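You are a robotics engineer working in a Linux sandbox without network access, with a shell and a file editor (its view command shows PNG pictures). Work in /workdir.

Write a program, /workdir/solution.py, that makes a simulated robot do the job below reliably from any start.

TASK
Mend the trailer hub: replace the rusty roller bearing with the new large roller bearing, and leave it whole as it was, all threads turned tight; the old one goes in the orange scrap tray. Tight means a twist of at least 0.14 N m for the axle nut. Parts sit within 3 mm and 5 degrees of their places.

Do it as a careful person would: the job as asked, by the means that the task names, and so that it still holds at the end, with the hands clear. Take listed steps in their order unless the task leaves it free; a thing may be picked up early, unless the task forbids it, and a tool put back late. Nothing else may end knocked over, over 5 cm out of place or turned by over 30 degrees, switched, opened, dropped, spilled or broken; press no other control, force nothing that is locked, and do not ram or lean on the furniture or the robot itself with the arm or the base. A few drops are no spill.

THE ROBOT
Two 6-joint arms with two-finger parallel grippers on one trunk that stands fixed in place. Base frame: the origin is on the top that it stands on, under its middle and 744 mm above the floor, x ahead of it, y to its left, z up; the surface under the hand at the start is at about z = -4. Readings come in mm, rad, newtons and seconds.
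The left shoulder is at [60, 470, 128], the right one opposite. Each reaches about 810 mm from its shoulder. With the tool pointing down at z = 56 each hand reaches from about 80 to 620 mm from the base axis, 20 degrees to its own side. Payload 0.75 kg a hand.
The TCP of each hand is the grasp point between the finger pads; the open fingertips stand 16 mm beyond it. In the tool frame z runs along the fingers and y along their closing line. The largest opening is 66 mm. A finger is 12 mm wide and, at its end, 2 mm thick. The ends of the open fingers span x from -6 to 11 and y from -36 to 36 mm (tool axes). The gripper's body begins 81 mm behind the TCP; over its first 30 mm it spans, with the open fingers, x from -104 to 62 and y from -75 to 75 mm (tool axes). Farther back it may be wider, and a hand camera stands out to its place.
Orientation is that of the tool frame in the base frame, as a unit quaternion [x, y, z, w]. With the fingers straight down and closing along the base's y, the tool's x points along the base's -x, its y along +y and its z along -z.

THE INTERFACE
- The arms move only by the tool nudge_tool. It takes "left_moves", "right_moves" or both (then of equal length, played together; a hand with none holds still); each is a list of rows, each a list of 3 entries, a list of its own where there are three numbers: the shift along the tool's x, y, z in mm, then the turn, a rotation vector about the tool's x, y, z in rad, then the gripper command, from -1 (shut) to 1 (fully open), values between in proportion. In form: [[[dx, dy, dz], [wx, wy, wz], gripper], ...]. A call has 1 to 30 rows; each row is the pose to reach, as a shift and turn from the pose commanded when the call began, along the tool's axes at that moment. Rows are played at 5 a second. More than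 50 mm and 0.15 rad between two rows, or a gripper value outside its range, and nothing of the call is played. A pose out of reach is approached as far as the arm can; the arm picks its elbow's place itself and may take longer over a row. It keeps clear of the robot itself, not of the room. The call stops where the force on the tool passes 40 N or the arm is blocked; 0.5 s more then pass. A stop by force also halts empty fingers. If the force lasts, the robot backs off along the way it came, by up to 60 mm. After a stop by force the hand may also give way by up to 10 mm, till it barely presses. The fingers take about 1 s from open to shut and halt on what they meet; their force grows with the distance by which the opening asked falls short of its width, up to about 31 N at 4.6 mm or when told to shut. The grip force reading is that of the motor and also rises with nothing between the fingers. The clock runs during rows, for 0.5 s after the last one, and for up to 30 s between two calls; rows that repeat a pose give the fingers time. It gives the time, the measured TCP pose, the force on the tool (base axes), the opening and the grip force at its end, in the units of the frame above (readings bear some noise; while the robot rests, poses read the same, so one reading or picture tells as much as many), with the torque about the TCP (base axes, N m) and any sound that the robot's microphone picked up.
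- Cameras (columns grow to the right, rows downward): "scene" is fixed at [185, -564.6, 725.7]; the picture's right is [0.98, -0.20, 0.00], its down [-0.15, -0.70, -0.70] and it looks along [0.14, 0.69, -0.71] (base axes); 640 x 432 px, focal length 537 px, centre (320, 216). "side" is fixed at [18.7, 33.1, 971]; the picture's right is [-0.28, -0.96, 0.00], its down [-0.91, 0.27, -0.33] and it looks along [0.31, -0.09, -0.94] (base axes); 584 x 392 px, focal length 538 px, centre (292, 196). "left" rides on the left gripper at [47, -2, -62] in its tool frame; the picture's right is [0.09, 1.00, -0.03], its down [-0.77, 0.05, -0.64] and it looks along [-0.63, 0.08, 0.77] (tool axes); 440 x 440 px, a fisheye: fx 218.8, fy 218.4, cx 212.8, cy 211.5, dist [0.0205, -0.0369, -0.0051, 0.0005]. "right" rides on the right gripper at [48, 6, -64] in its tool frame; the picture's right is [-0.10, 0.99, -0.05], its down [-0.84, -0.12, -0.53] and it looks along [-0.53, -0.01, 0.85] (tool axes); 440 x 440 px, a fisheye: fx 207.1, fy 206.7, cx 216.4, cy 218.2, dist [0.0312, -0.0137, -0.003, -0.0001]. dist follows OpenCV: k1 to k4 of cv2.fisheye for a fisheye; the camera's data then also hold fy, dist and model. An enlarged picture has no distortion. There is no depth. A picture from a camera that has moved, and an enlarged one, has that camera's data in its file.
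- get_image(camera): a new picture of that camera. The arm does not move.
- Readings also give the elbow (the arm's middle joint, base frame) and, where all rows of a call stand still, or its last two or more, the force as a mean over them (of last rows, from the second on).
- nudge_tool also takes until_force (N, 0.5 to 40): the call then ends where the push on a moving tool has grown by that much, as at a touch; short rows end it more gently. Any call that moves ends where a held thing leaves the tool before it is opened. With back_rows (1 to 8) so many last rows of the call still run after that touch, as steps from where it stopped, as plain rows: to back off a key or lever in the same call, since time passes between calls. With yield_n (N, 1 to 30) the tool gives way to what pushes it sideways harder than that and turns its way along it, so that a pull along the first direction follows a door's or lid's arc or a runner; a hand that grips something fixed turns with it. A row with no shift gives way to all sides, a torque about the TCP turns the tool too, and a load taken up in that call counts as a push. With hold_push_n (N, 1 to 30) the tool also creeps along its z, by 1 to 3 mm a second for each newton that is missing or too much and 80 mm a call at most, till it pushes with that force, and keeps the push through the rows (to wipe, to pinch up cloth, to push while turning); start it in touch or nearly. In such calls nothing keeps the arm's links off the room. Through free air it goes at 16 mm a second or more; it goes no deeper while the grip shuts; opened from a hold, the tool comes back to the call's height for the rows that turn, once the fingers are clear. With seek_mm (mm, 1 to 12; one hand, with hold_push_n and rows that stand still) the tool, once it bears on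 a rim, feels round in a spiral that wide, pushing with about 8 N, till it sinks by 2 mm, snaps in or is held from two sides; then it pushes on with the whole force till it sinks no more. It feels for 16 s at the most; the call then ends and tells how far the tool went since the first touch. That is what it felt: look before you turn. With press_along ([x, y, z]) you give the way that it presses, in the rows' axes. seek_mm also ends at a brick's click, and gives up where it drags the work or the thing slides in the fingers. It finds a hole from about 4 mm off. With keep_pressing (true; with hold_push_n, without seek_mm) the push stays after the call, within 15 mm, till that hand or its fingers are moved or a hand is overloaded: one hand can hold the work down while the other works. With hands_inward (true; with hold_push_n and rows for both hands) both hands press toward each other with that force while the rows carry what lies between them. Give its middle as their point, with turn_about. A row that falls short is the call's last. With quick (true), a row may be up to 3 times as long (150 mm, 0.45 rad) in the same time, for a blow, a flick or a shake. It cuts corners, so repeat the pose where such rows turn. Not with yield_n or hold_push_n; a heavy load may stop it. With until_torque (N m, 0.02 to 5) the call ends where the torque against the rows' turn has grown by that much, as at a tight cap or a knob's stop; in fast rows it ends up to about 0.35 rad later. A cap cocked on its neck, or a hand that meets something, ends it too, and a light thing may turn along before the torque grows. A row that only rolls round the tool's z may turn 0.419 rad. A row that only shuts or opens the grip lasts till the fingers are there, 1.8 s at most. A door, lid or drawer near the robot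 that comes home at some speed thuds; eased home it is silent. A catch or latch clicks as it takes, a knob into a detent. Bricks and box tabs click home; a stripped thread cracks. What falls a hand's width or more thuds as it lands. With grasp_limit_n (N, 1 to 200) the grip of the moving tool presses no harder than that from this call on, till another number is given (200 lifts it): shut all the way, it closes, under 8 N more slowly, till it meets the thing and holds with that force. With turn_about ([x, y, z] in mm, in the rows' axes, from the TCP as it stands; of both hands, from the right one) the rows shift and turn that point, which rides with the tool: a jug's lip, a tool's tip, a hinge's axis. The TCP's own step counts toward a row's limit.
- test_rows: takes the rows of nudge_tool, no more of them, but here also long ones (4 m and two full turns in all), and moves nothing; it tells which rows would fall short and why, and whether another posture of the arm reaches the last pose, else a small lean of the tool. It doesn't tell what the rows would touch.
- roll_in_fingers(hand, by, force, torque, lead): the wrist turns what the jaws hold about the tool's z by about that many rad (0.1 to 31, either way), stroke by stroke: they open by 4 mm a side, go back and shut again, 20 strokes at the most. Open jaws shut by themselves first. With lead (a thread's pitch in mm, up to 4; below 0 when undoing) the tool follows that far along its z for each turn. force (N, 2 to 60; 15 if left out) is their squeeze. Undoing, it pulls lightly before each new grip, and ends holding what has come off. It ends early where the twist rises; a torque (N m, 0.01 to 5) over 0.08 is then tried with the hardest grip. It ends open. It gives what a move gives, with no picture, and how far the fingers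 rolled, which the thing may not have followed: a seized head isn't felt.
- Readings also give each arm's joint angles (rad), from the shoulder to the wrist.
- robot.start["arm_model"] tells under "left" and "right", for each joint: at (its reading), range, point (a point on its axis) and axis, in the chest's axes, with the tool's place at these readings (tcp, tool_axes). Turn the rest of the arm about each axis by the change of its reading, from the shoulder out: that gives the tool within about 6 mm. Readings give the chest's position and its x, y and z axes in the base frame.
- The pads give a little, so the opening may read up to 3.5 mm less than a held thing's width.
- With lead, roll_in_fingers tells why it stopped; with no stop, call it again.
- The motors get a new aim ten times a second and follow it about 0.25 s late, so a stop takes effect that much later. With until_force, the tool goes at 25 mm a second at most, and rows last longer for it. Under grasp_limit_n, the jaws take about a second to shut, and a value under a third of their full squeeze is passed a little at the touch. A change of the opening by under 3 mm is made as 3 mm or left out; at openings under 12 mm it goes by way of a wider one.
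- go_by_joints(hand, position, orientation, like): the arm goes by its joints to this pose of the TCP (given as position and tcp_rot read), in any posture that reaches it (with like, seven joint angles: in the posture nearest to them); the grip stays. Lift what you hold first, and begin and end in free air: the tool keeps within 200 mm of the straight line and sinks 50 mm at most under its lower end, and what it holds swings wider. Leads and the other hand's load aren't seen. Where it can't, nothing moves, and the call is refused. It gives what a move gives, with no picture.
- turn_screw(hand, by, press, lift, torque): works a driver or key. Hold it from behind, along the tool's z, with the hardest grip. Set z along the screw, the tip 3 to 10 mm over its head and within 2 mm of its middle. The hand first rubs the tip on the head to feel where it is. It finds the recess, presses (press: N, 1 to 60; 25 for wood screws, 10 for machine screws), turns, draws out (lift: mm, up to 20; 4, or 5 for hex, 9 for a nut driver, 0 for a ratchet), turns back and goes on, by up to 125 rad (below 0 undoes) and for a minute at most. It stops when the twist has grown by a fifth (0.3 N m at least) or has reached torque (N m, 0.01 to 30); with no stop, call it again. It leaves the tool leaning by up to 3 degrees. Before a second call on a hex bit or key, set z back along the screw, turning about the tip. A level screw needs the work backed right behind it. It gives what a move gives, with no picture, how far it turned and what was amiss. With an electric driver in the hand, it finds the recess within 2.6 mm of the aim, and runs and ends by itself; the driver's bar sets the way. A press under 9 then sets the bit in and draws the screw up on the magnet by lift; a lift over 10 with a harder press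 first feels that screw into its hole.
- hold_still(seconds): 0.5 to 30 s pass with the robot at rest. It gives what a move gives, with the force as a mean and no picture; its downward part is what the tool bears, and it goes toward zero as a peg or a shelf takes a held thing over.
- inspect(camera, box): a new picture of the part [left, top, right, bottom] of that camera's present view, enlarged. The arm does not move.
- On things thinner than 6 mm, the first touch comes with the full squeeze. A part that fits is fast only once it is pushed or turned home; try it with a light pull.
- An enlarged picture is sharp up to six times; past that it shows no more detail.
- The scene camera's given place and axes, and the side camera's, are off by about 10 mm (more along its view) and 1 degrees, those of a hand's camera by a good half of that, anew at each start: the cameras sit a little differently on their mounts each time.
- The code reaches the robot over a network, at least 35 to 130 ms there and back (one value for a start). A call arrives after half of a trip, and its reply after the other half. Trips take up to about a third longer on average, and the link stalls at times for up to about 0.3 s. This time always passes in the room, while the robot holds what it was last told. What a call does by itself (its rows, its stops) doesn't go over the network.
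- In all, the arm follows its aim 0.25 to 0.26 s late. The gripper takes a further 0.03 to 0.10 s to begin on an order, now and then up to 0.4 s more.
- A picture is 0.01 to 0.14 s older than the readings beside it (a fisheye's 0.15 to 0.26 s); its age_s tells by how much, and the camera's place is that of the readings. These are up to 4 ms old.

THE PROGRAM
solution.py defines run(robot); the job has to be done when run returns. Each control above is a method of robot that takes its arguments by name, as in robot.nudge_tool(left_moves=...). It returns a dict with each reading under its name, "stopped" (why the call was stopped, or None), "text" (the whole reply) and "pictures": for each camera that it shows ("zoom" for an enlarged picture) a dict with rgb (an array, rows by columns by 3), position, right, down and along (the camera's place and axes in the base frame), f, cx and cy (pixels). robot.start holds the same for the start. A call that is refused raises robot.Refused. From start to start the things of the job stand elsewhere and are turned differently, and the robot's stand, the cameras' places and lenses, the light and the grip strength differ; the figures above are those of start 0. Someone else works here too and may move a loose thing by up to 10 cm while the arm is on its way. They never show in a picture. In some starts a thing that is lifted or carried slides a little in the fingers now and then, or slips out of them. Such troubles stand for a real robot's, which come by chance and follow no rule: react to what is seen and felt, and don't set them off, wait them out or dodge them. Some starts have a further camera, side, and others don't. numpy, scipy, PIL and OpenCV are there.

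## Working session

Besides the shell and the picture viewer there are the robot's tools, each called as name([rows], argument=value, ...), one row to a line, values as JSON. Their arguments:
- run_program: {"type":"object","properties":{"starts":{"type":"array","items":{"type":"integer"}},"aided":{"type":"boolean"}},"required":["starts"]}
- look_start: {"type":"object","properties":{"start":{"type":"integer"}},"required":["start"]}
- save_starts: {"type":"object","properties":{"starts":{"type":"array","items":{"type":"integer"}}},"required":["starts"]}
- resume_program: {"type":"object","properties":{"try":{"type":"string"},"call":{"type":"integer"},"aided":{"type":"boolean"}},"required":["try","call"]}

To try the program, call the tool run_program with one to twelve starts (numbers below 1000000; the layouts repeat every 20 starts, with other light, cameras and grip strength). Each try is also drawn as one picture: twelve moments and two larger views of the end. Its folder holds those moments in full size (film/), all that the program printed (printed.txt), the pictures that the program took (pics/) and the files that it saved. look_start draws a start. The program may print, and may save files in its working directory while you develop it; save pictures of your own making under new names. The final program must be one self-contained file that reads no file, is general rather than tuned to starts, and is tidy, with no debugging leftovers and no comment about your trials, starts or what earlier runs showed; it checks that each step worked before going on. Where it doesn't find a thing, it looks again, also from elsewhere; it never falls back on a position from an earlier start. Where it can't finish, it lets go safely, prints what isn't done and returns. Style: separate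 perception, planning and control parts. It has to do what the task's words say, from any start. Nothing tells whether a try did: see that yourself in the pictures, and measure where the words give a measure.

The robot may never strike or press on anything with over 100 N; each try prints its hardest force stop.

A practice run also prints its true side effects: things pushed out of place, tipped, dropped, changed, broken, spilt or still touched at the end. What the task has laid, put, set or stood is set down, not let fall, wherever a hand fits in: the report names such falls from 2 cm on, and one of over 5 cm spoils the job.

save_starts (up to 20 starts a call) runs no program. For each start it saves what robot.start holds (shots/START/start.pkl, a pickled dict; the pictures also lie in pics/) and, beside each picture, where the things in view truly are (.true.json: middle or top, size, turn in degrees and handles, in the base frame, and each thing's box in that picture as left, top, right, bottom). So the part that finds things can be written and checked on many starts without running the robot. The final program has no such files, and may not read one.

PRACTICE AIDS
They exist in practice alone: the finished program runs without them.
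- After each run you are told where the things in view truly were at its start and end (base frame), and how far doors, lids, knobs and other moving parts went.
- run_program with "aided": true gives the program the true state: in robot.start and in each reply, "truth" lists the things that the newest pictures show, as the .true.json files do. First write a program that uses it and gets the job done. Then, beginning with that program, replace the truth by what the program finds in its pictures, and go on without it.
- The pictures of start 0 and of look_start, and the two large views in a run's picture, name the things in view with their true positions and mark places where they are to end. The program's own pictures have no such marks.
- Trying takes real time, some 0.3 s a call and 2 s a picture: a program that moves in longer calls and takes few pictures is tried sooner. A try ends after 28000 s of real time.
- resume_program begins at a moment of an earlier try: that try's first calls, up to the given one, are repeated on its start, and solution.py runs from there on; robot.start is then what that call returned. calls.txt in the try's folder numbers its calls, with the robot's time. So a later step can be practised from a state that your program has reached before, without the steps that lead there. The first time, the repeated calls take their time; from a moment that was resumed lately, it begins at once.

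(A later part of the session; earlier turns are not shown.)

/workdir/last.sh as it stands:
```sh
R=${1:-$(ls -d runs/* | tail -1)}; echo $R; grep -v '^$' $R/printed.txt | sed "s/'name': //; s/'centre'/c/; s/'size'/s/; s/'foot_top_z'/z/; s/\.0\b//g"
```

```bash
cd /workdir && ls && wc -l src/* && cat src/60_skills.py
```

```text
br.sh
brief.sh
build.py
devhooks.py
devlib.py
ed.py
exp.py
exp_anydrop.py
exp_drop.py
exp_flip.py
exp_full.py
exp_hubdrop.py
exp_steps.py
exph.py
final_055.py
final_062.py
last.sh
pics
runs
seg.sh
shots
solution.py
src
src_bak_054
src_bak_057
src_bak_061
start0
sum.sh
tools
view
   200 src/10_geometry.py
   229 src/20_views.py
   332 src/30_shapes.py
   266 src/35_parts.py
   200 src/45_planning.py
   304 src/50_control.py
   420 src/60_skills.py
   246 src/70_job.py
  2197 total
# =============================================================================
# Control: what a hand does with the parts
# =============================================================================


class Hand:
    """Looks at, takes, carries and sets down parts with one arm."""

    def __init__(self, rig, arm, bench):
        self.rig, self.arm, self.bench = rig, arm, bench
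        self.part = None   # what it holds
        self.grasp = None  # that part's pose in the tool's frame
        self.width = 0.0   # what the fingers read when they took it

    # ----- moving -----

    def move(self, goal, pace=30.0, free=True, **stops):
        """Go straight to a pose. Tells whether one of the given stops ended the move."""
        stopped = self.rig.glide({self.arm: goal}, pace, free, **stops)
        self.check_hold(stopped)
        if stopped and not stops:
            raise Failure(f"the {self.arm.hand} hand was stopped: {stopped}")
        return bool(stopped)

    def lower(self, goal):
        """Go down to a pose in short stages, so as not to press hard on anything that is in the way."""
        for z in np.arange(goal.p[2], max(self.arm.pose.p[2] - 4, goal.p[2] + 1), 16.0)[::-1]:
            self.move(goal.at_height(z), 6.0, free=False)
            print('     lag', round(self.arm.pose.p[2] - z, 1), self.part and self.part.name)  #DBG
            if self.arm.pose.p[2] > z + 9:
                self.move(self.arm.pose.shifted(10 * UP), 6.0)
                raise Failure(f"something is under the {self.arm.hand} hand")

    def bear(self, force):
        """Pull (or, below zero, press) with this force. Gives how far the hand rose."""
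        before = self.arm.pose.p[2]
        self.check_hold(self.rig.bear(self.arm, force))
        return self.arm.pose.p[2] - before

    def check_hold(self, stopped):
        """Keep track of the held part, and notice when it has left the fingers."""
        part = self.part
        if part is None:
            return
        if stopped:
            self.rig.call("hold_still", seconds=1.0)
        self.bench.put(part, self.bench.bodies[part].at(self.arm.pose @ self.grasp))
        if self.arm.opening < self.width - 8:
            self.open(opening_for(part, self.bench.scale))
            self.bench.note_fall(part)
            raise Failure(f"the {part.name} slipped out of the fingers")

    def travel(self, goal):
        for pose in plan_way(self.arm, self.bench, self.part, goal):
            self.move(pose, 20.0 if self.part else 30.0)
            if not self.arm.aim_known:
                self.rig.restate_aim(self.arm)
                self.move(pose)
            if np.linalg.norm(self.arm.pose.apply(PAD) - pose.apply(PAD)) > 25:
                self.arm.forget_aim()
                raise Failure(f"the {self.arm.hand} hand did not get where it was sent")

    def rest(self):
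        if level_distance(self.arm.pose.p, rest_pose(self.arm).p) > 30:
            self.travel(rest_pose(self.arm))

    # ----- looking -----

    def glance(self, part, reach):
        """Check from where the hand is that the part lies about where it should."""
        self.confirm(part, [self.rig.look(self.arm, self.bench.bodies[part].hull(reach + 6))], reach)

    def confirm(self, part, views, reach):
        """Find a part in the views, along the spindle or around its place, and what rides topmost on it."""
        bench = self.bench
        body, topmost = bench.bodies[part], bench.load(part)[-1]
        if bench.on_spindle(part):
            ground = bench.spindle.pose.at_height(body.ground[2]).p
            shifts, doubt = lattice([1, 1, max(reach, 8)], 2.0), [0.7, 0.7, 2, 1.5, 1.5, 15]
        else:
            ground, shifts, doubt = body.ground, lattice([reach, reach, 0], 2.0), [2, 2, 1, 1, 1, 15]
        trials = [body.settled(ground)]
        if angle_between(trials[0].pose.axis, body.pose.axis) > 0.1 or level_distance(ground, body.middle) > 3:
            trials.append(body)
        sighting = locate(views, trials, shifts, 2.0, doubt, bench.others(part, ground))
        if not sighting.sure:
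            bench.lost.add(part)
            raise Failure(f"the {part.name} is not where it was")
        bench.put(part, sighting.body)
        if topmost is not part:
            self.confirm(topmost, views, 6)
            if topmost not in bench.riders:
                raise Failure(f"the {topmost.name} has shifted on the hub")

    def views_around(self, points, yaws=(-1.0, 0.0, 1.0), least_height=25.0):
        """Pictures of the points from several sides."""
        middle = points.mean(0)
        views = []
        self.open(FULL_OPENING)
        for yaw in sorted(yaws, key=lambda yaw: -yaw * self.arm.yaw(self.arm.pose)):
            self.travel(clear_vantage(self.arm, self.bench, middle, yaw, least_height))
            views.append(self.rig.look(self.arm, points))
        return views

    def examine(self, part):
        """Measure from several sides how a part sits on the spindle. Tells whether it is on its seat."""
        self.confirm(part, self.views_around(self.bench.bodies[part].hull(18)), 14)
        return abs(self.bench.rise(part)) < 2.0 and self.bench.bodies[part].pose.tilt < np.radians(4)

    def check_grasp(self, slide=6):
        """See how the held part sits in the fingers."""
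        body = self.bench.bodies[self.part]
        view = self.rig.look(self.arm, body.hull(10))
        axes, pivot = view.tool.R, view.tool.apply(PAD - [0, 0, 6])
        trials = [body.turned(axes[:, 1] * angle, pivot) for angle in (0, -0.12, 0.12, -0.25, 0.25)]
        riders = [self.bench.bodies[rider] for rider in self.bench.load(self.part)[1:]]
        shifts = lattice([6, 0, slide], 2.0) @ axes.T
        sighting = locate([view], trials, shifts, 2.0, [2, 0.7, 1.5, 1, 3, 2], riders, axes)
        print('     grasp change', (view.tool.inverse() @ sighting.body.pose).p - self.grasp.p, np.degrees(axes.T @ turn_of(sighting.body.pose.R @ body.pose.R.T)))  #DBG
        if sighting.sure:
            self.grasp = view.tool.inverse() @ sighting.body.pose
        self.check_hold(None)

    # ----- taking and setting down -----

    def open(self, opening):
        self.part, self.arm.load = None, 0.0
        if abs(self.arm.asked_opening - opening) > 1:
            self.rig.set_fingers(self.arm, opening)

    def shut_on(self, part):
        self.rig.set_fingers(self.arm, 0.0)
        if abs(self.arm.opening - part.width * self.bench.scale) > 4:
            self.open(opening_for(part, self.bench.scale))
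            self.bench.lost.add(part)
            raise Failure(f"the fingers missed the {part.name}")
        grasp = self.arm.pose.inverse() @ self.bench.bodies[part].pose
        self.part, self.width = part, self.arm.opening
        self.bench.dropped.discard(part)
        self.grasp = grasp.shifted([0, -grasp.apply(UP * part.grip)[1], 0])

    def take(self, part, grip=None):
        """Grip a part, looking twice on the way down."""
        grip = grip or plan_grip(self.arm, self.bench, part)
        if grip is None:
            raise Failure(f"the {self.arm.hand} hand cannot get at the {part.name}")
        self.open(FULL_OPENING)
        for gap, reach in ((40, 16), (10, 6)):
            self.travel(grip.shifted(UP * (self.bench.top(part) + gap - grip.apply(PAD)[2])))
            before = self.bench.bodies[part]
            self.glance(part, reach)
            after = self.bench.bodies[part]
            spin = min(grip_headings(part, after, grip.heading) - grip.heading, key=abs)
            grip = grip.turned(spin * UP, before.middle).shifted(after.middle - before.middle)
        self.open(opening_for(part, self.bench.scale))
        self.lower(grip)
        self.rig.trim(self.arm, grip.apply(PAD))
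        self.shut_on(part)

    @property
    def stance(self):
        """The level ground on which the held part would rest, in the tool's frame."""
        return self.grasp @ self.bench.bodies[self.part].settled(np.zeros(3)).pose.inverse()

    def lift(self):
        """Lift the held part; from the spindle, till it is clear of the spindle's top."""
        goal = self.arm.pose.shifted(CARRY_HEIGHT * UP)
        if self.bench.on_spindle(self.part):
            ground = self.bench.spindle.pose.at_height(self.bench.spindle_top + LIFT_MARGIN).p
            goal = holding_upright(self.stance, ground, self.arm.pose.heading)
        self.arm.load = self.part.weight
        self.move(goal, 6.0)

    def let_go(self, still_pressing=0.0):
        part = self.part
        self.arm.load = 0.0
        self.bear(-still_pressing)
        self.open(opening_for(part, self.bench.scale))
        self.move(self.arm.pose.at_height(self.bench.top(part) + FINGERTIP + 15), 10.0)
        self.open(FULL_OPENING)

    def touch_down(self, goal):
        """Lower the held part to where it should rest, and a little farther if it doesn't yet."""
        self.lower(goal.shifted(5 * UP))
        for sink in (1.0, 3.0, 5.0):
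            self.move(goal.shifted(-sink * UP), 3.0, free=False)
            if self.arm.pose.apply(PAD)[2] < goal.apply(PAD)[2] + 1.0 or self.arm.force[2] > 8:
                break

    def set_down(self, ground):
        """Set the held part on this point, and see that it stays there."""
        part = self.part
        heading = plan_release(self.arm, self.bench, part, self.stance, ground)
        self.travel(holding_upright(self.stance, ground + CARRY_HEIGHT * UP, heading))
        self.check_grasp()
        self.touch_down(holding_upright(self.stance, ground, heading))
        self.let_go()
        self.bench.put(part, self.bench.bodies[part].settled(ground))
        self.glance(part, 8)

    def turn_up(self, part):
        """Set a tilted part down level, or give a fallen one a quarter turn toward its foot.

        For the quarter turn the hand takes it leaning one way and leaves it leaning the other.
        From a place with no room for that, it is only moved to a better one.
        """
        quarter_turn = self.bench.bodies[part].fallen and part is not WASHER
        grip = plan_grip(self.arm, self.bench, part, (SWING, -SWING), 12.0) if quarter_turn else None
        self.take(part, grip)
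        self.lift()
        level = np.arctan2(-self.grasp.axis[0], -self.grasp.axis[2])
        lean = np.clip(wrapped(level, np.pi) if part is WASHER else level, -SWING, SWING)
        if quarter_turn and not grip:
            lean = self.arm.pose.lean
        goal = plan_leaning_release(self.arm, self.bench, part, self.grasp, lean)
        self.travel(goal.shifted(CARRY_HEIGHT * UP))
        self.touch_down(goal)
        if grip and self.bench.bodies[part].on_its_side and part is not CAP:
            self.tip_onward()
        self.let_go()
        self.bench.note_fall(part)

    def tip_onward(self):
        """A bearing won't stay on its side: let it swivel in a light grip, and draw it over its rim."""
        body, tool = self.bench.bodies[self.part], self.arm.pose
        across = unit(np.cross(body.pose.axis, UP))
        rim = body.pose.p + body.radius * np.cross(body.pose.axis, across)
        self.rig.set_fingers(self.arm, 0.0, grasp_limit_n=4)
        try:
            for angle in (0.4, 0.8, 1.2):
                tipped = body.turned(angle * across, rim)
                self.move(tool.shifted(tipped.pose.p - body.pose.p - 1.5 * UP), 3.0, free=False)
                self.rig.look(self.arm, body.hull(30))  #DBG
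            self.grasp = self.arm.pose.inverse() @ tipped.pose
        finally:
            self.rig.set_fingers(self.arm, self.arm.asked_opening, grasp_limit_n=200)


class Fitter(Hand):
    """A hand that also takes parts off the spindle and puts them on."""

    TIGHT = 0.33  # the twist that the nut is given

    # ----- the parts that slide on -----

    def on_axis(self, z, yaw=None):
        """The pose that holds the part on the spindle's axis with its foot at this height."""
        if yaw is None:
            return holding_on_spindle(self.arm, self.bench, self.part, self.grasp, z)
        foot = self.bench.spindle.pose.at_height(z).p
        return holding_upright(self.grasp, foot, self.arm.bearing_to(foot) + yaw)

    def centre(self, z, yaw=None):
        """Lower the held part along the axis till its foot is at this height."""
        self.lower(self.on_axis(z, yaw))
        half = self.part.shape.height * self.bench.scale / 2
        middle = self.bench.spindle.pose.at_height(z + half).p
        self.rig.trim(self.arm, middle, self.grasp.apply(half * UP), height=3.0)
        self.check_hold(None)

    def bring_over(self, yaw=None):
        z = self.bench.spindle_top + LIFT_MARGIN
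        self.travel(self.on_axis(z, yaw))
        self.check_grasp()
        self.centre(z - 5, yaw)

    def slide_on(self):
        """Lower the held part along the spindle onto its seat."""
        part, bench = self.part, self.bench
        seat = bench.seated(part).pose.p[2]
        self.bring_over()
        for z in np.arange(seat + 8, bench.spindle_top - 6, 15.0)[::-1]:
            self.centre(z)
        self.move(self.on_axis(seat - 2), 3.0, free=False)
        self.arm.load = 0.0
        self.bear(-6.0)
        self.let_go()

    # ----- the nut -----

    def upright_at(self, z, yaw):
        """The upright tool with its fingertips round the axis at this height."""
        point = self.bench.spindle.pose.at_height(z).p
        return tool_at(point, self.arm.bearing_to(point) + yaw)

    def stroke(self, yaw, z, most_torque):
        """Turn the held part to this yaw. Gives the angle turned and whether the torque ended it."""
        before = self.arm.yaw(self.arm.pose)
        stopped = self.move(self.upright_at(z, yaw), free=False, until_torque=most_torque)
        return self.arm.yaw(self.arm.pose) - before, stopped

    def grip_nut(self, way):
        """Grip the nut by its flats, with the wrist wound back for a stroke this way."""
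        bench = self.bench

        def grip(gap):
            body = bench.bodies[NUT]
            start = -way * (STROKE - 0.4)
            on_flats = body.pose.heading - self.arm.bearing_to(body.middle)
            yaw = start + wrapped(on_flats - start, NUT.shape.PERIOD)
            return self.upright_at(body.place(UP * NUT.grip)[2] + gap, yaw)

        self.open(opening_for(NUT, bench.scale) + 8)
        if not self.arm.aim_known or level_distance(self.arm.pose.apply(PAD), bench.spindle.pose.p) > 5:
            self.travel(grip(25.0))
        self.move(grip(1.0), 6.0)
        self.glance(NUT, 4)
        self.move(grip(0.0), 3.0)
        self.rig.trim(self.arm, grip(0.0).apply(PAD), within=0.8, height=1.2)
        self.shut_on(NUT)

    def turn_nut(self, way, most_torque):
        """One stroke on the nut; counter-clockwise (1) undoes it. Tells whether the torque ended it."""
        self.grip_nut(way)
        body, lead = self.bench.bodies[NUT], PITCH * self.bench.scale / (2 * np.pi)
        rise = lead * (way * STROKE - self.arm.yaw(self.arm.pose))
        angle, stopped = self.stroke(way * STROKE, body.place(UP * NUT.grip)[2] + rise, most_torque)
        self.bench.put(NUT, body.turned(angle * UP).shifted(angle * lead * UP))
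        self.grasp = self.arm.pose.inverse() @ self.bench.bodies[NUT].pose
        return stopped

    def undo_nut(self):
        """Unscrew the nut; ends with the nut in the fingers."""
        self.examine(NUT)
        for _ in range(16):
            near_the_end = self.bench.rise(NUT) > (THREAD_LENGTH - 3) * self.bench.scale
            self.turn_nut(1, 0.25 if near_the_end else 0.8)
            if near_the_end:
                if self.comes_off(15.0):
                    return
                self.bear(0.0)
        raise Failure("the nut does not come off")

    def comes_off(self, force):
        """Pull at the held part for as long as it follows. Tells whether it came."""
        free = self.arm.pose.p[2] + 4
        while self.bear(force) > 0.6:
            if self.arm.pose.p[2] > free:
                return True
        return False

    def start_nut(self):
        """Set the held nut on the thread and turn it till the thread has it."""
        start = self.bench.seated(NUT, THREAD_LENGTH * self.bench.scale).pose.p[2]
        self.bring_over(STROKE)
        self.move(self.on_axis(start - 2, STROKE), 3.0, free=False)
        self.stroke(-STROKE, self.arm.pose.apply(PAD)[2] - 2.5, 0.2)
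        self.let_go()

    def tighten_nut(self):
        """Run the nut down and give it its twist. Tells whether it came tight."""
        self.examine(NUT)
        tight = any(self.turn_nut(-1, 0.2) and self.twist() for _ in range(14))
        self.let_go()
        return tight

    def twist(self):
        """Twist the gripped nut clockwise by the wrist's spring. Tells whether it withstood that."""
        arm = self.arm
        for _ in range(6):
            before, aim = arm.q[5], arm.aim.copy()
            aim[5] -= SIDE[arm.hand] * (self.TIGHT - arm.torque[2]) / STIFFNESS[5]
            self.check_hold(self.rig.play({arm: [aim, aim]}))
            if abs(arm.q[5] - before) < 0.006 and arm.torque[2] > 0.85 * self.TIGHT:
                print(f"The axle nut holds against {arm.torque[2]:.2f} N m.")
                return True
        return False

    # ----- the cap -----

    def draw_steadily(self):
        """Pull till the held cap is heard to unclip, then keep drawing it. Tells whether the hand rose."""
        for force in (10.0, 16.0, 22.0, 28.0):
            if "pop" not in self.rig.clip_sounds and self.comes_off(force):
                return True
        for _ in range(15):
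            if self.comes_off(17.0):
                return True
            self.rig.call("hold_still", seconds=10.0)
        return False

    def pull_cap(self):
        """Pull the cap off; where it holds fast, work it loose by turning. Ends holding it."""
        for attempt in range(6):
            self.rig.clip_sounds.clear()
            self.take(CAP)
            if attempt:
                self.stroke(STROKE, self.arm.pose.apply(PAD)[2] + 2, 0.5)
            while self.draw_steadily():
                rise = self.bench.rise(CAP)
                self.check_grasp(10)
                if self.bench.rise(CAP) > 12:
                    return
                if self.bench.rise(CAP) < rise - 2:
                    break
            self.let_go()
        raise Failure("the cap does not come off")

    def press_cap(self):
        """Set the held cap on the hub and push it, harder and harder, till it is heard to snap in."""
        seat = self.bench.seated(CAP).pose.p[2]
        self.rig.clip_sounds.clear()
        self.bring_over()
        self.centre(seat + 20)
        self.centre(seat + 7)
        self.move(self.on_axis(seat - 1), 3.0, free=False)
        if abs(self.arm.pose.lean) > 0.12:  # a leaning hand would slide off
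            self.let_go()
            self.take(CAP)
        for force in (15.0, 24.0, 30.0, 35.0, 40.0):
            if not self.cap_snapped:
                self.bear(-force)
                self.rig.call("hold_still", seconds=1.5)
        self.let_go(5.0)

    @property
    def cap_snapped(self):
        return self.rig.clip_sounds[-1:] == ["snap"]
```

```bash
cd /workdir && cat src/70_job.py src/35_parts.py
```

```text
# =============================================================================
# The job
# =============================================================================

STACK = (NEW, HUB, SMALL, WASHER, NUT, CAP)
MOST_TRIES = 7  # of any one step
SEARCH_PLACES = [np.array([x, y, 0.0]) for x in (220, 390) for y in (-270, -90, 90, 270)]


def find_hub(rig, survey):
    """Find the hub by its red cap and measure it from close by. Gives the nearer arm and the bodies."""
    level = CAP.seat + 12
    for cap in peaks(paint_on_level(survey, "red", level, 40), level, 3):
        arm, other = sorted(rig.arms.values(), key=lambda one: level_distance(one.chain.shoulder, cap))
        rig.glide({other: rest_pose(other)})
        bodies = assembled_hub(cap - (level + 4) * UP, 1.0, 0.0)
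        for reach, yaws in ((20, (-0.9, 0.9)), (5, (1.5, 0.5, -0.5, -1.5))):
            spindle, views = bodies[0], []
            for yaw in yaws:
                rig.glide({arm: vantage(arm, spindle.pose.p, 155 + reach, yaw, 40)})
                views.append(rig.look(arm, np.vstack([body.hull(reach + 5) for body in bodies[1:]])))
            rig.zoom_gains = white_balance(views)
            for view in views:
                view.gains = rig.zoom_gains if view.dist is None else view.gains
            bodies = measure_hub(views, spindle, reach)
            if bodies is None:
                break
        else:
            return arm, bodies
    raise Failure("the hub is not to be seen")


class Job:
    """Decides from what lies where which step comes next, and has the hands do it."""

    def __init__(self, robot):
        self.rig = Rig(robot)
        calibration = calibrate(self.rig)
        survey = [shot.view for shot in calibration.shots]
        arm, bodies = find_hub(self.rig, survey)
        self.bench = Bench(arm, *bodies, survey, calibration.room_points())
        self.fitter = Fitter(self.rig, arm, self.bench)
        self.helper = Hand(self.rig, next(one for one in self.rig.arms.values() if one is not arm), self.bench)
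        self.fitted = set()   # parts that were seen to be on their seats
        self.misfits = set()  # parts that were seen not to be, and have to come off again
        self.tray_checked = False

    def use(self, hand):
        """Get the other hand out of the way."""
        (self.helper if hand is self.fitter else self.fitter).rest()
        return hand

    def nearest_hand(self, point):
        return min((self.fitter, self.helper), key=lambda hand: level_distance(hand.arm.chain.shoulder, point))

    def hand_for(self, point):
        """The fitter if it reaches the point easily, else the nearer hand."""
        arm = self.fitter.arm
        easy = arm.reaches(tool_at(point + 60 * UP, arm.bearing_to(point)))
        return self.fitter if easy else self.nearest_hand(point)

    def next_step(self):
        bench = self.bench
        if self.fitter.part or self.helper.part:
            return self.free_hand, self.fitter.part or self.helper.part
        if bench.lost:
            return self.find, min(bench.lost, key=lambda part: part.seat)
        due = next((part for part in STACK if part not in self.fitted), None)
        staying = {*self.fitted, *bench.riders, due} - self.misfits
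        in_the_way = [part for part in bench.bodies
                      if (bench.on_spindle(part) or bench.on_hub(part)) and part not in staying]
        if in_the_way:
            part = max(in_the_way, key=bench.top)
            loose = bench.bodies[part].askew and not bench.on_spindle(part)
            return self.turn_up if loose else self.take_off, part
        if not bench.in_tray(RUSTY) or RUSTY in bench.dropped:
            return self.scrap, RUSTY
        if due:
            return self.turn_up if bench.bodies[due].askew else self.put_on, due
        return None if self.tray_checked else (self.check_tray, RUSTY)

    def finish(self):
        """Do step after step; after a mishap, free the hands and go on from how things lie."""
        tries = collections.Counter()
        for step, part in iter(self.next_step, None):
            tries[step, part] += 1
            if tries[step, part] > MOST_TRIES:
                return
            checkpoint(self, f'{step.__name__} {part.name}')  #DBG
            try:
                step(part)
            except Failure as mishap:
                print(f"Mishap: {mishap}.")
                if isinstance(mishap, DeadEnd):
                    return

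    def free_hand(self, part):
        """Put down what a hand still holds."""
        hand = self.fitter if self.fitter.part is part else self.helper
        if not self.bench.on_spindle(part) or self.bench.rise(part) > (14 if part is NUT else 6):
            hand.lift()
            self.park(hand)
        else:
            hand.let_go()

    def views_of(self, points, height, yaw=0.6):
        hand = self.use(self.hand_for(points.mean(0)))
        return hand.views_around(points, (-yaw, yaw), height)

    def guesses(self, part, yaw):
        """Where a lost part may be: where it was, on the spindle, on the hub, close by, or anywhere."""
        bench, body = self.bench, self.bench.bodies[part]
        yield body
        if level_distance(body.middle, bench.spindle.pose.p) < 50:
            for z in np.arange(bench.seated(part).pose.p[2] + 10, bench.spindle_top + 10, 22):
                yield body.settled(bench.spindle.pose.at_height(z).p)
        hub = bench.bodies[HUB]
        if part is not HUB and level_distance(body.middle, hub.middle) < hub.radius + 20:
            for place in hub.place(ring(HUB.shape.STUD_CIRCLE, 24.0)[::3]):
                yield body.settled(place)
        for place in sorted([body.middle, *SEARCH_PLACES], key=lambda one: level_distance(one, body.middle)):
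            trial = body.settled(np.r_[place[:2], bench.table])
            views = self.views_of(trial.ground + ring(130, 0), 155, yaw)
            shifts = lattice([130, 130, 0], 4.0)
            places = trial.middle + shifts
            shifts = shifts[in_work_area(bench, self.rig.arms.values(), places) & bench.vacant(places)]
            yield from best_trials(views, [trial], shifts, 2.0, [], 3)

    def look_for(self, part, guess):
        """The likeliest way that the part lies close to the guess."""
        views = self.views_of(guess.hull(25), max(35, self.bench.table + 90 - guess.middle[2]))
        others = self.bench.others(part, guess.middle)
        return likeliest([locate(views, trials, lattice([15, 15, 12], 3.0), 3.0, [3, 3, 3, 5, 5, 15], others)
                          for trials in ways_to_lie(part, guess)], 0.05)

    def find(self, part):
        """Look closely at guess after guess, and once more where something shows only dimly."""
        for guess in itertools.chain(self.guesses(part, 0.6), self.guesses(part, 1.3)):
            sighting = self.look_for(part, guess)
            if sighting.sure and sighting.support < 0.7:
                sighting = self.look_for(part, sighting.body)
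            if sighting.sure and sighting.support > 0.5 and self.bench.has_room_for(sighting.body):
                return self.bench.put(part, sighting.body)
        raise DeadEnd(f"the {part.name} is not to be found")

    def turn_up(self, part):
        self.use(self.hand_for(self.bench.bodies[part].middle)).turn_up(part)

    def park(self, hand, to_pass_on=False):
        foot = plan_parking(self.bench, hand.part, list(self.rig.arms.values()), to_pass_on)
        try:
            hand.set_down(foot)
        except Failure:
            self.bench.busy[level_distance(CELLS, foot) < 40] = True
            raise

    def fetch(self, hand, part):
        """Have the hand lift the part; where it cannot reach, the other hand passes it on."""
        nearest = self.hand_for(self.bench.bodies[part].ground)
        if nearest is not hand and not plan_grip(hand.arm, self.bench, part, [0]):
            giver = self.use(self.helper if hand is self.fitter else self.fitter)
            giver.take(part)
            giver.lift()
            self.park(giver, to_pass_on=True)
        self.use(hand).take(part)
        hand.lift()

    def take_off(self, part):
        hand = self.use(self.fitter)
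        self.misfits.discard(part)
        if part is RUSTY:
            return self.scrap(part)
        if part is CAP and self.bench.on_spindle(part):
            hand.pull_cap()
        elif part is NUT and self.bench.on_spindle(part):
            hand.undo_nut()
        else:
            hand.take(part)
        hand.lift()
        self.park(hand)

    def look_at_tray(self):
        bench = self.bench
        for height, yaw in ((150, 0.0), (150, 0.8), (190, -0.8), (190, 0.0)):
            hand = self.use(self.hand_for(bench.tray.pose.p))
            hand.open(FULL_OPENING)
            hand.travel(vantage(hand.arm, bench.tray.pose.p, height, yaw, 0))
            tray = find_tray(self.rig.look(hand.arm), bench.table)
            if tray is not None:
                bench.tray = tray
                print('   tray', tray.pose.p, tray.size, np.degrees(tray.pose.heading))  #DBG
                return
        raise Failure("the scrap tray is not to be seen")

    def scrap(self, part):
        self.bench.dropped.discard(part)
        self.look_at_tray()
        tray = self.bench.tray
        hand = self.hand_for(tray.pose.p)
        self.fetch(hand, part)
        hand.set_down(tray.pose.p)
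        self.look_at_tray()

    def check_tray(self, part):
        """See at the end that the scrapped part is still in the tray."""
        self.look_at_tray()
        self.hand_for(self.bench.tray.pose.p).glance(part, 16)
        self.tray_checked = True

    def put_on(self, part):
        hand, bench = self.use(self.fitter), self.bench
        if not bench.on_spindle(part) or part in bench.dropped:
            self.fetch(hand, part)
            {NUT: hand.start_nut, CAP: hand.press_cap}.get(part, hand.slide_on)()
        loose = (part is NUT and not hand.tighten_nut()) or (part is CAP and not hand.cap_snapped)
        if not hand.examine(part) or loose:
            self.misfits.add(part)
            raise Failure(f"the {part.name} is not home on its seat")
        self.fitted.update(bench.load(part))

    def leave(self):
        """Put down whatever is held and take the hands away."""
        for hand in (self.fitter, self.helper):
            with contextlib.suppress(Failure):
                if hand.part:
                    self.free_hand(hand.part)
            with contextlib.suppress(Failure):
                if hand.part:
                    hand.let_go()
                hand.rest()

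    def not_done(self):
        undone = [f"the {part.name} is not fitted" for part in STACK if part not in self.fitted]
        return undone + ["the rusty bearing is not in the tray"] * (not self.bench.in_tray(RUSTY))


def run(robot):
    try:
        job = Job(robot)
    except Failure as mishap:
        print(f"Nothing is done: {mishap}.")
        return
    job.finish()
    job.leave()
    undone = job.not_done()
    print(f"Not done: {'; '.join(undone)}." if undone else "The hub is mended.")
# =============================================================================
# Perception: the parts of the hub, and what lies where on the bench
# =============================================================================


@dataclass(eq=False)
class Part:
    """A part at its usual size; the size of this start is measured."""
    name: str
    shape: Shape
    seat: float    # the height of its foot over the table when it is in its place
    grip: float    # the height over its foot to which the fingertips go down
    width: float   # what the fingers read when they hold it
    weight: float
    taper: float = 0.0  # how far its head dips when it lies on its side


def large_bearing_shape(paint):
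    return Shape(paint, [(9.8, 0, "o"), (16.5, 0, "*"), (21.7, 0, "o*"), (21.7, 1.7, "o"), (19.8, 14.3, "*"),
                         (19.8, 16, "o*"), (15.4, 16, "o"), (9.8, 16, "o")])


CAP = Part("dust cap", Shape("red", [(22.5, 0, "o*"), (24.6, 0, "o|*"), (24.6, 28.5, "o*"), (21.3, 33, "o*"),
                                     (0, 33, ""), (0, 26, ""), (6.5, 26, "o"), (8.5, 26, "o"), (22.5, 28, "")]),
           98.5, 11.0, 47.3, 0.3)
NUT = Part("axle nut", NutShape("brass", [(8, 0, "o*"), (12.95, 0, "*"), (12.95, 11.4, "*"), (8, 11.4, "o")]),
           112.0, 2.5, 22.0, 0.2)
WASHER = Part("washer", Shape("black", [(8.4, 0, "o*"), (19.3, 0.3, "o"), (19.3, 4.5, "o*"), (8.4, 4.8, "o")]),
              107.2, 1.2, 37.5, 0.3)
SMALL = Part("small bearing", Shape("brass", [(10.2, 0, "o"), (11.9, 0, "o*"), (16, 0, "o*"), (16, 1.6, "o"),
                                              (17.8, 14.8, "o*"), (17.8, 16.4, "o*"), (11.9, 16.4, "o"),
                                              (10.2, 16.4, "o")]),
             90.5, 9.0, 34.5, 0.5, -0.26)
HUB = Part("hub", HubShape(None, [(21, 0, "o"), (25.5, 0, "o"), (25.5, 7.5, ""), (52.4, 7.5, "o"),
                                  (52.4, 15.5, "o"), (25.5, 15.5, ""), (25.5, 53.8, "o"), (19.5, 53.8, "")]),
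           42.5, 28.0, 50.5, 5.0)
RUSTY = Part("rusty bearing", large_bearing_shape("rust"), 38.6, 7.0, 41.7, 0.8, 0.26)
NEW = Part("new bearing", large_bearing_shape("brass"), 38.6, 7.0, 41.7, 0.8, 0.26)

SPINDLE = Shape(None, [(0, 0, ""), (75, 0, ""), (75, 10, ""), (26, 12, ""), (26, 20, ""), (15, 25, ""),
                       (15, 38.6, ""), (9.3, 38.6, ""), (9.3, 102.7, ""), (7.4, 106, ""), (7.4, 120.8, ""),
                       (4.8, 122.7, ""), (4.8, 128.3, ""), (0, 128.3, "")])
PITCH = 1.93          # of the axle's thread
THREAD_LENGTH = 11.0  # how far the nut runs on it
TRAY_FLOOR, TRAY_RIM = 4.0, 28.0
TRUNK = np.vstack([ring(60 if z < 60 else 35, z) for z in range(0, 300, 15)])  # the robot's own post

CELL = 2.5  # of the map of the bench
CELLS = np.array([[(x, y, 0.0) for y in np.arange(-480, 480, CELL)] for x in np.arange(60, 560, CELL)])


def ways_to_lie(part, guess):
    """Lists of trial poses at the guess's place: upright or tilted, on its side, and on its head."""
    upright = guess.at(Pose(guess.ground)) if guess.fallen else guess
    if part is HUB:
        return [[upright] + [upright.turned(tilt) for angle in (0.17, 0.33) for tilt in ring(angle, 0)[::3]]]
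    ways = [[upright] + [upright.turned(tilt) for angle in (0.33, 0.66, 1.0) for tilt in ring(angle, 0)[::3]]]
    raised = upright.shifted(guess.ground + guess.radius * UP - upright.middle)
    for angle in {np.pi / 2, np.pi / 2 + part.taper}:
        ways.append([raised.turned(tilt) for tilt in ring(angle, 0)])
    if part not in (NUT, WASHER):
        ways.append([upright.turned([np.pi, 0, 0])])
    return ways + [[guess]] * int(guess.fallen)


def seen_cells(view, z):
    """Which cells of the level at height z the view shows well, and their pixels."""
    points = CELLS + z * UP
    steep = unit(points - view.pose.p)[..., 2] < -0.35
    return view.shows(points, 6) & steep & ~behind_fingers(view, points, 6.0), view.project(points)


def paint_on_level(views, paint, z, size):
    """For each cell of a level: the share of the views that show the paint around it."""
    votes, count = np.zeros((2,) + CELLS.shape[:2])
    for view in views:
        seen, pixels = seen_cells(view, z)
        votes += seen * sample(paint_map(view, paint), pixels)
        count += seen
    return cv2.blur(votes / (count + 2), (int(size / CELL) | 1,) * 2)


def peaks(values, z, count):
    """The places of the highest values that lie apart."""
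    values = values.copy()
    for _ in range(count):
        place = CELLS.reshape(-1, 3)[values.argmax()] + z * UP
        values[level_distance(CELLS, place) < 60] = -np.inf
        yield place


def busy_cells(view, table):
    """Which cells of the table the view shows, and which of them have edges in them."""
    seen, pixels = seen_cells(view, table)
    contrast = np.linalg.norm(np.dstack(slopes(view, 1.2)), axis=-1)
    return seen, seen & (sample(contrast, pixels) > 22)


def assembled_hub(foot, scale, heading, cap_rise=0.0, hub_shift=(0.0, 0.0)):
    return [Body(SPINDLE, Pose(foot), scale),
            Body(CAP.shape, Pose(foot + UP * (CAP.seat * scale + cap_rise)), scale),
            Body(HUB.shape, Pose(foot + np.r_[hub_shift, HUB.seat * scale], turn(heading * UP)), scale)]


def measure_hub(views, spindle, reach):
    """Fit the assembled hub near an estimate. Gives the spindle, the cap and the hub, or None."""
    _, cap, _ = assembled_hub(spindle.pose.p, spindle.scale, 0.0)
    found = locate(views, [cap], lattice([reach] * 3, 2.5), 2.5, [3, 3, 3, 0.01, 0.01, 0.01])
    if found.paint < 0.5:
        return None
    top = found.body.place(UP * CAP.shape.height)
    trials = [assembled_hub(top - UP * (CAP.seat + CAP.shape.height) * scale, scale, heading)[2]
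              for scale in np.arange(0.92, 1.09, 0.02) for heading in np.arange(0, HUB.shape.PERIOD, 0.1)]
    hub = best_trials(views, trials, np.zeros((1, 3)), 1.2, [found.body])[0]
    foot, heading = hub.pose.p - UP * HUB.seat * hub.scale, hub.pose.heading
    bodies, support = fit_bodies(
        views, lambda x: assembled_hub(foot + x[:3], hub.scale + x[3] / 100, heading + x[4] / 50, x[5], x[6:]),
        [3, 3, 5, 3, 5, 0.4, 0.7, 0.7])
    DEV['fits'].append(([getattr(v,'k',0) for v in views], bodies, support)); print('hub', bodies[0].pose.p, round(bodies[0].scale, 3), round(support, 2))  #DBG
    return bodies if support > 0.35 else None


@dataclass
class Tray:
    pose: Pose  # the middle of its floor; y runs along its longer side
    size: np.ndarray

    @property
    def floor(self):
        return self.pose.apply(lattice([*self.size / 2 - 10, 0], 10.0))

    @property
    def skin(self):
        round_about = ring(1, 0, np.linspace(0, 2 * np.pi, 96))
        wall = round_about / np.abs(round_about).max(1, keepdims=True) * np.r_[self.size / 2 - 1.5, 0]
        return self.pose.apply(np.vstack([wall + UP * z for z in (5, 15, TRAY_RIM - TRAY_FLOOR)]))


def find_tray(view, table):
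    """The orange tray, if the view shows the whole of it."""
    seen, pixels = seen_cells(view, table + TRAY_RIM)
    orange = (seen & (sample(paint_map(view, "orange"), pixels) > 0.4)).astype(np.uint8)
    orange = cv2.morphologyEx(orange, cv2.MORPH_CLOSE, np.ones((5, 5), np.uint8))
    for outline in cv2.findContours(orange, cv2.RETR_EXTERNAL, cv2.CHAIN_APPROX_NONE)[0]:
        points = CELLS[outline[:, 0, 1], outline[:, 0, 0], :2].astype(np.float32)
        middle, size, degrees = cv2.minAreaRect(points)
        heading = np.radians(degrees + 90 * (size[0] > size[1]))
        size = np.sort(size)
        if 80 < size[0] < 120 and 100 < size[1] < 145 and cv2.contourArea(points) > 0.7 * size.prod():
            return Tray(Pose([*middle, table + TRAY_FLOOR], turn(heading * UP)), size)
    return None


class Bench:
    """What is known of the things on the bench."""

    def __init__(self, worker, spindle, cap, hub, survey, room_points):
        self.worker = worker  # the arm that works at the spindle
        self.spindle, self.scale, self.table = spindle, spindle.scale, spindle.pose.p[2]
        self.hub_heading = hub.pose.heading
        self.bodies = {RUSTY: self.seated(RUSTY), HUB: hub, NUT: self.seated(NUT), CAP: cap}
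        self.bodies.update({part: self.in_hub(part) for part in (SMALL, WASHER)})
        self.lost = set()     # parts that are not known to be where they were last seen
        self.dropped = set()  # parts that fell to where they are
        self.busy = self._busy_in_most(survey)
        self.clutter = self._other_things(room_points)
        place = next(peaks(paint_on_level(survey, "orange", self.table + 15, 80), self.table + TRAY_FLOOR, 1))
        self.tray = Tray(Pose(place), np.array([140.0, 140.0]))
        brass = paint_on_level(survey, "brass", self.table + 14, 40)
        brass *= paint_on_level(survey, "mat", self.table, 90)
        self.bodies[NEW] = Body(NEW.shape, Pose(next(peaks(brass, self.table, 1))), self.scale)
        self.lost.add(NEW)
        for place, radius in ((spindle.pose.p, 85), (self.tray.pose.p, 85), (self.bodies[NEW].pose.p, 35)):
            self.clutter = self.clutter[level_distance(self.clutter, place) > radius]

    def _busy_in_most(self, views):
        seen, busy = np.sum([busy_cells(view, self.table) for view in views], axis=0)
        return (busy > 0.4 * seen) | (seen < 2)

    def _other_things(self, points):
        points = points[(points[:, 2] > self.table + 10) & (points[:, 2] < 280)
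                        & (level_distance(points, self.spindle.pose.p) < 550)]
        points = np.unique(np.round(points / 4), axis=0) * 4
        return points[KDTree(points).query_ball_point(points, 25, return_length=True) > 4]

    @property
    def spindle_top(self):
        return self.spindle.heights()[1]

    def seated(self, part, rise=0.0):
        """The part in its place on the spindle, or so far above it."""
        foot = self.spindle.place(UP * part.seat) + rise * UP
        return Body(part.shape, Pose(foot, turn(self.hub_heading * UP)), self.scale)

    def in_hub(self, part):
        """The part in its place on the hub, wherever that is."""
        hub = self.bodies[HUB]
        return Body(part.shape, Pose(hub.place(UP * (part.seat - HUB.seat)), hub.pose.R), self.scale)

    def rise(self, part):
        return self.bodies[part].middle[2] - self.seated(part).middle[2]

    def on_spindle(self, part):
        return level_distance(self.bodies[part].middle, self.spindle.pose.p) < 15

    def on_hub(self, part):
        hub = self.bodies[HUB]
        return part is not HUB and level_distance(self.bodies[part].middle, hub.middle) < hub.radius

    def in_tray(self, part):
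        place = self.tray.pose.inverse().apply(self.bodies[part].ground)
        return bool(np.all(np.abs(place) < np.r_[self.tray.size / 2 - 10, 12]))

    @property
    def riders(self):
        """What lies true on the hub, and so goes where that goes."""
        play = 15.0 if self.on_spindle(HUB) and self.rise(HUB) < 10 else 3.5
        return [part for part in (SMALL, WASHER) if part not in self.lost
                and np.linalg.norm(self.bodies[part].middle - self.in_hub(part).middle) < play
                and angle_between(self.bodies[part].pose.axis, self.bodies[HUB].pose.axis) < 0.14]

    def load(self, part):
        """The part and what rides on it."""
        return [part, *self.riders] if part is HUB else [part]

    def top(self, part):
        return max(self.bodies[own].heights()[1] for own in self.load(part))

    def put(self, part, body):
        riders = self.load(part)[1:]
        self.bodies[part] = body
        self.bodies.update({rider: self.in_hub(rider) for rider in riders})
        self.lost.discard(part)

    def note_fall(self, part):
        """A fallen part is likeliest to be straight below, but it has to be looked for."""
        body = self.bodies[part]
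        ground = self.seated(part).ground if self.on_spindle(part) else np.r_[body.middle[:2], self.table]
        self.put(part, body.settled(ground))
        self.lost.add(part)
        if body.ground[2] > ground[2] + 16:
            self.dropped.add(part)

    def vacant(self, places):
        """Which places are not taken by the tray's walls, the spindle or a part whose place is known."""
        vacant = KDTree(self.tray.skin[:, :2]).query(places[:, :2])[0] > 14
        for part in set(self.bodies) - self.lost:
            vacant &= level_distance(places, self.bodies[part].middle) > self.bodies[part].radius
        return vacant & (level_distance(places, self.spindle.pose.p) > 26)

    def has_room_for(self, body):
        """Whether a body can be where it seems to be: not in the table, nor in the tray's wall."""
        to_wall = np.linalg.norm(self.tray.skin - body.middle, axis=1).min()
        return body.heights()[0] > self.table - 6 and (body.shape is not RUSTY.shape or to_wall > 7)

    def others(self, part, place):
        """The bodies that may hide some of the part if it is at this place."""
        known = [body for other, body in self.bodies.items() if other is not part and other not in self.lost]
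        return [body for body in [self.spindle, *known] if level_distance(body.middle, place) < 120]

    def obstacles(self, part):
        """Points on everything but the part and what rides on it."""
        skins = [body.skin for other, body in self.bodies.items() if other not in self.load(part)]
        return np.vstack([TRUNK, self.spindle.skin, self.tray.skin, self.clutter, *skins])
```

```bash
cd /workdir && cat seg.sh sum.sh; ls runs | tail -20; grep -n "rusty" runs/064_start140/printed.txt | head -60
```

```text
# seg.sh run from to : log between checkpoints
bash last.sh runs/$1 | awk -v a="CHECKPOINT $2 " -v b="CHECKPOINT $3 " 'index($0,a)==1{f=1} index($0,b)==1{if(f)exit} f' | cut -c1-${4:-175}
P=${1:-$(ls runs | tail -1 | cut -c1-3)}; for R in $(ls -d runs/$P*); do echo "== $R"; grep -E '^(CHECKPOINT|Mishap|DONE|GAVE|Traceback|[A-Za-z]*Error|Not|The hub)|thud|crack' $R/printed.txt | sed -E 's/CHECKPOINT //; s/take_off/-/; s/put_on/+/; s/(dust|axle) //; s/ bearing//; s/Mishap: (the )?/!/; s/ is not where it was./ gone/; s/ out of the fingers.//; s/stopped in row.*hand\): //; s/^  (\[[0-9]+\]).*(thud|crack).*/\1\2/' | cut -c1-90 | tr '\n' ';' ; echo; done
061_start89
062_start100
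062_start103
062_start107
063_start120
063_start121
063_start122
063_start124
063_start125
063_start126
063_start128
063_start129
064_start140
064_start141
064_start142
064_start143
064_start144
064_start145
064_start146
064_start147
253:   TRUTH hub [145,-84] z[35,94] y-84 t1 | small [144,-85] z[85,103] y-84 t1 | washer [145,-85] z[102,108] y-84 t1 | rusty [348,-7] z[35,52] y-84 t0
271:CHECKPOINT 343 take_off rusty bearing
279:   SEE#66 rusty bearing c=[346.5  -5.2] z=33.4 h=49 t=0.6 d=[-0.7  0.4 -0.2] sup=0.88 paint=0.91  0.1s
282:   SEE#67 rusty bearing c=[346.7  -5.1] z=33.2 h=49 t=0.7 d=[-0.4  0.5 -0.2] sup=0.87 paint=0.99  0.2s
292:   TRUTH rusty [163,40] z[36,53] y-115 t0
293:   SEE#68 rusty bearing c=[161.6  41.1] z=35.4 h=18 t=1.0 d=[-0.4  0.2 -0.5] sup=0.94 paint=0.89  0.4s
296:     lag -0.4 rusty bearing
298:     lag -0.7 rusty bearing
300:     lag -1.4 rusty bearing
307:   TRUTH rusty [163,41] z[-4,12] y-115 t0
308:   SEE#69 rusty bearing c=[162.4  42.8] z=-6.0 h=24 t=0.6 d=[-0.1  0.3 -0.1] sup=0.91 paint=1.00  0.1s
311:   SEE#70 rusty bearing c=[162.9  42.8] z=-6.5 h=24 t=1.0 d=[ 0.5  0.  -0.4] sup=0.92 paint=0.18 UNSURE 0.1s
312:Mishap: the rusty bearing is not where it was.
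313:CHECKPOINT 388 find rusty bearing
320:   SEE#71 rusty bearing c=[161.7  41.7] z=-4.6 h=25 t=1.1 d=[-0.7 -1.   1.6] sup=0.94 paint=0.86  2.5s
321:   SEE#72 rusty bearing c=[162.5  45.4] z=-19.9 h=77 t=90.9 d=[  0.1   2.6 -14.3] sup=0.30 paint=0.85 UNSURE 3.8s
322:   SEE#73 rusty bearing c=[161.6  44.9] z=-19.2 h=95 t=106.8 d=[ -0.8   2.1 -13.9] sup=0.30 paint=0.88 UNSURE 4.5s
323:   SEE#74 rusty bearing c=[161.4  41.8] z=-5.5 h=155 t=178.0 d=[-1. -1.  1.] sup=0.52 paint=0.77  0.4s
324:CHECKPOINT 398 scrap rusty bearing
329:   SEE#75 rusty bearing c=[162.3  43. ] z=-4.8 h=26 t=1.1 d=[ 0.6  1.3 -0.2] sup=0.91 paint=0.16 UNSURE 0.3s
330:Mishap: the rusty bearing is not where it was.
331:CHECKPOINT 405 find rusty bearing
338:   SEE#76 rusty bearing c=[161.7  41.9] z=-5.1 h=27 t=1.3 d=[ 0.   0.1 -0.4] sup=0.94 paint=0.88  2.0s
339:   SEE#77 rusty bearing c=[161.7  45.3] z=-17.9 h=75 t=89.3 d=[ -0.    3.5 -13.7] sup=0.25 paint=0.80 UNSURE 2.6s
340:   SEE#78 rusty bearing c=[162.9  38.9] z=-13.9 h=164 t=107.1 d=[  1.2  -2.8 -10.2] sup=0.33 paint=0.78 UNSURE 1.7s
341:   SEE#79 rusty bearing c=[161.8  41.9] z=-6.0 h=161 t=178.3 d=[ 0.1  0.2 -1.2] sup=0.50 paint=0.75  0.2s
342:CHECKPOINT 415 scrap rusty bearing
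347:   SEE#80 rusty bearing c=[162.5  42.9] z=-5.2 h=29 t=1.1 d=[ 0.8  1.  -0.2] sup=0.91 paint=0.15 UNSURE 0.1s
348:Mishap: the rusty bearing is not where it was.
349:CHECKPOINT 422 find rusty bearing
356:   SEE#81 rusty bearing c=[161.6  42. ] z=-4.9 h=27 t=1.4 d=[-0.   0.1  0.2] sup=0.93 paint=0.87  2.4s
357:   SEE#82 rusty bearing c=[161.9  45.3] z=-18.3 h=76 t=90.1 d=[  0.2   3.5 -13.7] sup=0.25 paint=0.82 UNSURE 1.8s
358:   SEE#83 rusty bearing c=[160.4  44.3] z=-17.7 h=120 t=105.0 d=[ -1.3   2.4 -13.7] sup=0.29 paint=0.81 UNSURE 2.2s
359:   SEE#84 rusty bearing c=[161.6  42.7] z=-18.0 h=154 t=175.3 d=[ -0.1   0.8 -11.8] sup=0.51 paint=0.85  0.2s
360:CHECKPOINT 432 scrap rusty bearing
365:   SEE#85 rusty bearing c=[162.4  43.1] z=-5.0 h=27 t=1.1 d=[ 0.8  1.1 -0.2] sup=0.91 paint=0.16 UNSURE 0.1s
366:Mishap: the rusty bearing is not where it was.
367:CHECKPOINT 439 find rusty bearing
374:   SEE#86 rusty bearing c=[161.7  42.3] z=-5.5 h=30 t=1.3 d=[ 0.1  0.3 -0.6] sup=0.94 paint=0.94  1.9s
375:   SEE#87 rusty bearing c=[161.7  45.9] z=-18.6 h=74 t=88.9 d=[  0.    3.9 -14.1] sup=0.24 paint=0.80 UNSURE 1.5s
376:   SEE#88 rusty bearing c=[162.9  39.3] z=-14.3 h=158 t=107.1 d=[  1.2  -2.7 -10.3] sup=0.32 paint=0.79 UNSURE 1.5s
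377:   SEE#89 rusty bearing c=[161.8  42.3] z=-5.9 h=158 t=177.9 d=[ 0.1  0.3 -0.8] sup=0.52 paint=0.73  0.2s
378:CHECKPOINT 449 scrap rusty bearing
383:   SEE#90 rusty bearing c=[162.6  42.9] z=-5.9 h=26 t=1.0 d=[ 0.9  0.6 -0.6] sup=0.91 paint=0.17 UNSURE 0.1s
384:Mishap: the rusty bearing is not where it was.
385:CHECKPOINT 456 find rusty bearing
392:   SEE#91 rusty bearing c=[161.9  42. ] z=-4.9 h=29 t=1.0 d=[ 0.2 -0.3  0.5] sup=0.94 paint=0.86  2.0s
393:   SEE#92 rusty bearing c=[162.   45.7] z=-18.5 h=76 t=90.2 d=[  0.3   3.5 -13.5] sup=0.26 paint=0.82 UNSURE 1.6s
394:   SEE#93 rusty bearing c=[162.1  45.9] z=-19.1 h=113 t=104.5 d=[  0.4   3.7 -14.6] sup=0.35 paint=0.83 UNSURE 1.8s
395:   SEE#94 rusty bearing c=[161.9  42. ] z=-5.4 h=154 t=178.0 d=[ 0.2 -0.2  0.3] sup=0.54 paint=0.73  0.4s
396:CHECKPOINT 466 scrap rusty bearing
401:   SEE#95 rusty bearing c=[162.7  43. ] z=-5.2 h=32 t=1.1 d=[ 0.7  1.  -0.3] sup=0.91 paint=0.16 UNSURE 0.1s
402:Mishap: the rusty bearing is not where it was.
403:CHECKPOINT 473 find rusty bearing
410:   SEE#96 rusty bearing c=[161.8  42.3] z=-5.4 h=32 t=1.2 d=[-0.1  0.3 -0.4] sup=0.94 paint=0.92  2.1s
411:   SEE#97 rusty bearing c=[163.3  33.6] z=-6.6 h=-77 t=90.5 d=[ 1.4 -8.4 -2.2] sup=0.23 paint=0.66 UNSURE 2.6s
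412:   SEE#98 rusty bearing c=[163.   39.1] z=-13.8 h=154 t=106.7 d=[ 1.1 -2.9 -9.8] sup=0.32 paint=0.79 UNSURE 1.7s
413:   SEE#99 rusty bearing c=[161.1  41.8] z=-6.1 h=151 t=178.1 d=[-0.8 -0.1 -1. ] sup=0.49 paint=0.83  0.2s
414:CHECKPOINT 483 scrap rusty bearing
419:   SEE#100 rusty bearing c=[162.6  42.9] z=-6.0 h=35 t=1.0 d=[ 0.8  0.6 -0.7] sup=0.91 paint=0.20 UNSURE 0.3s
```

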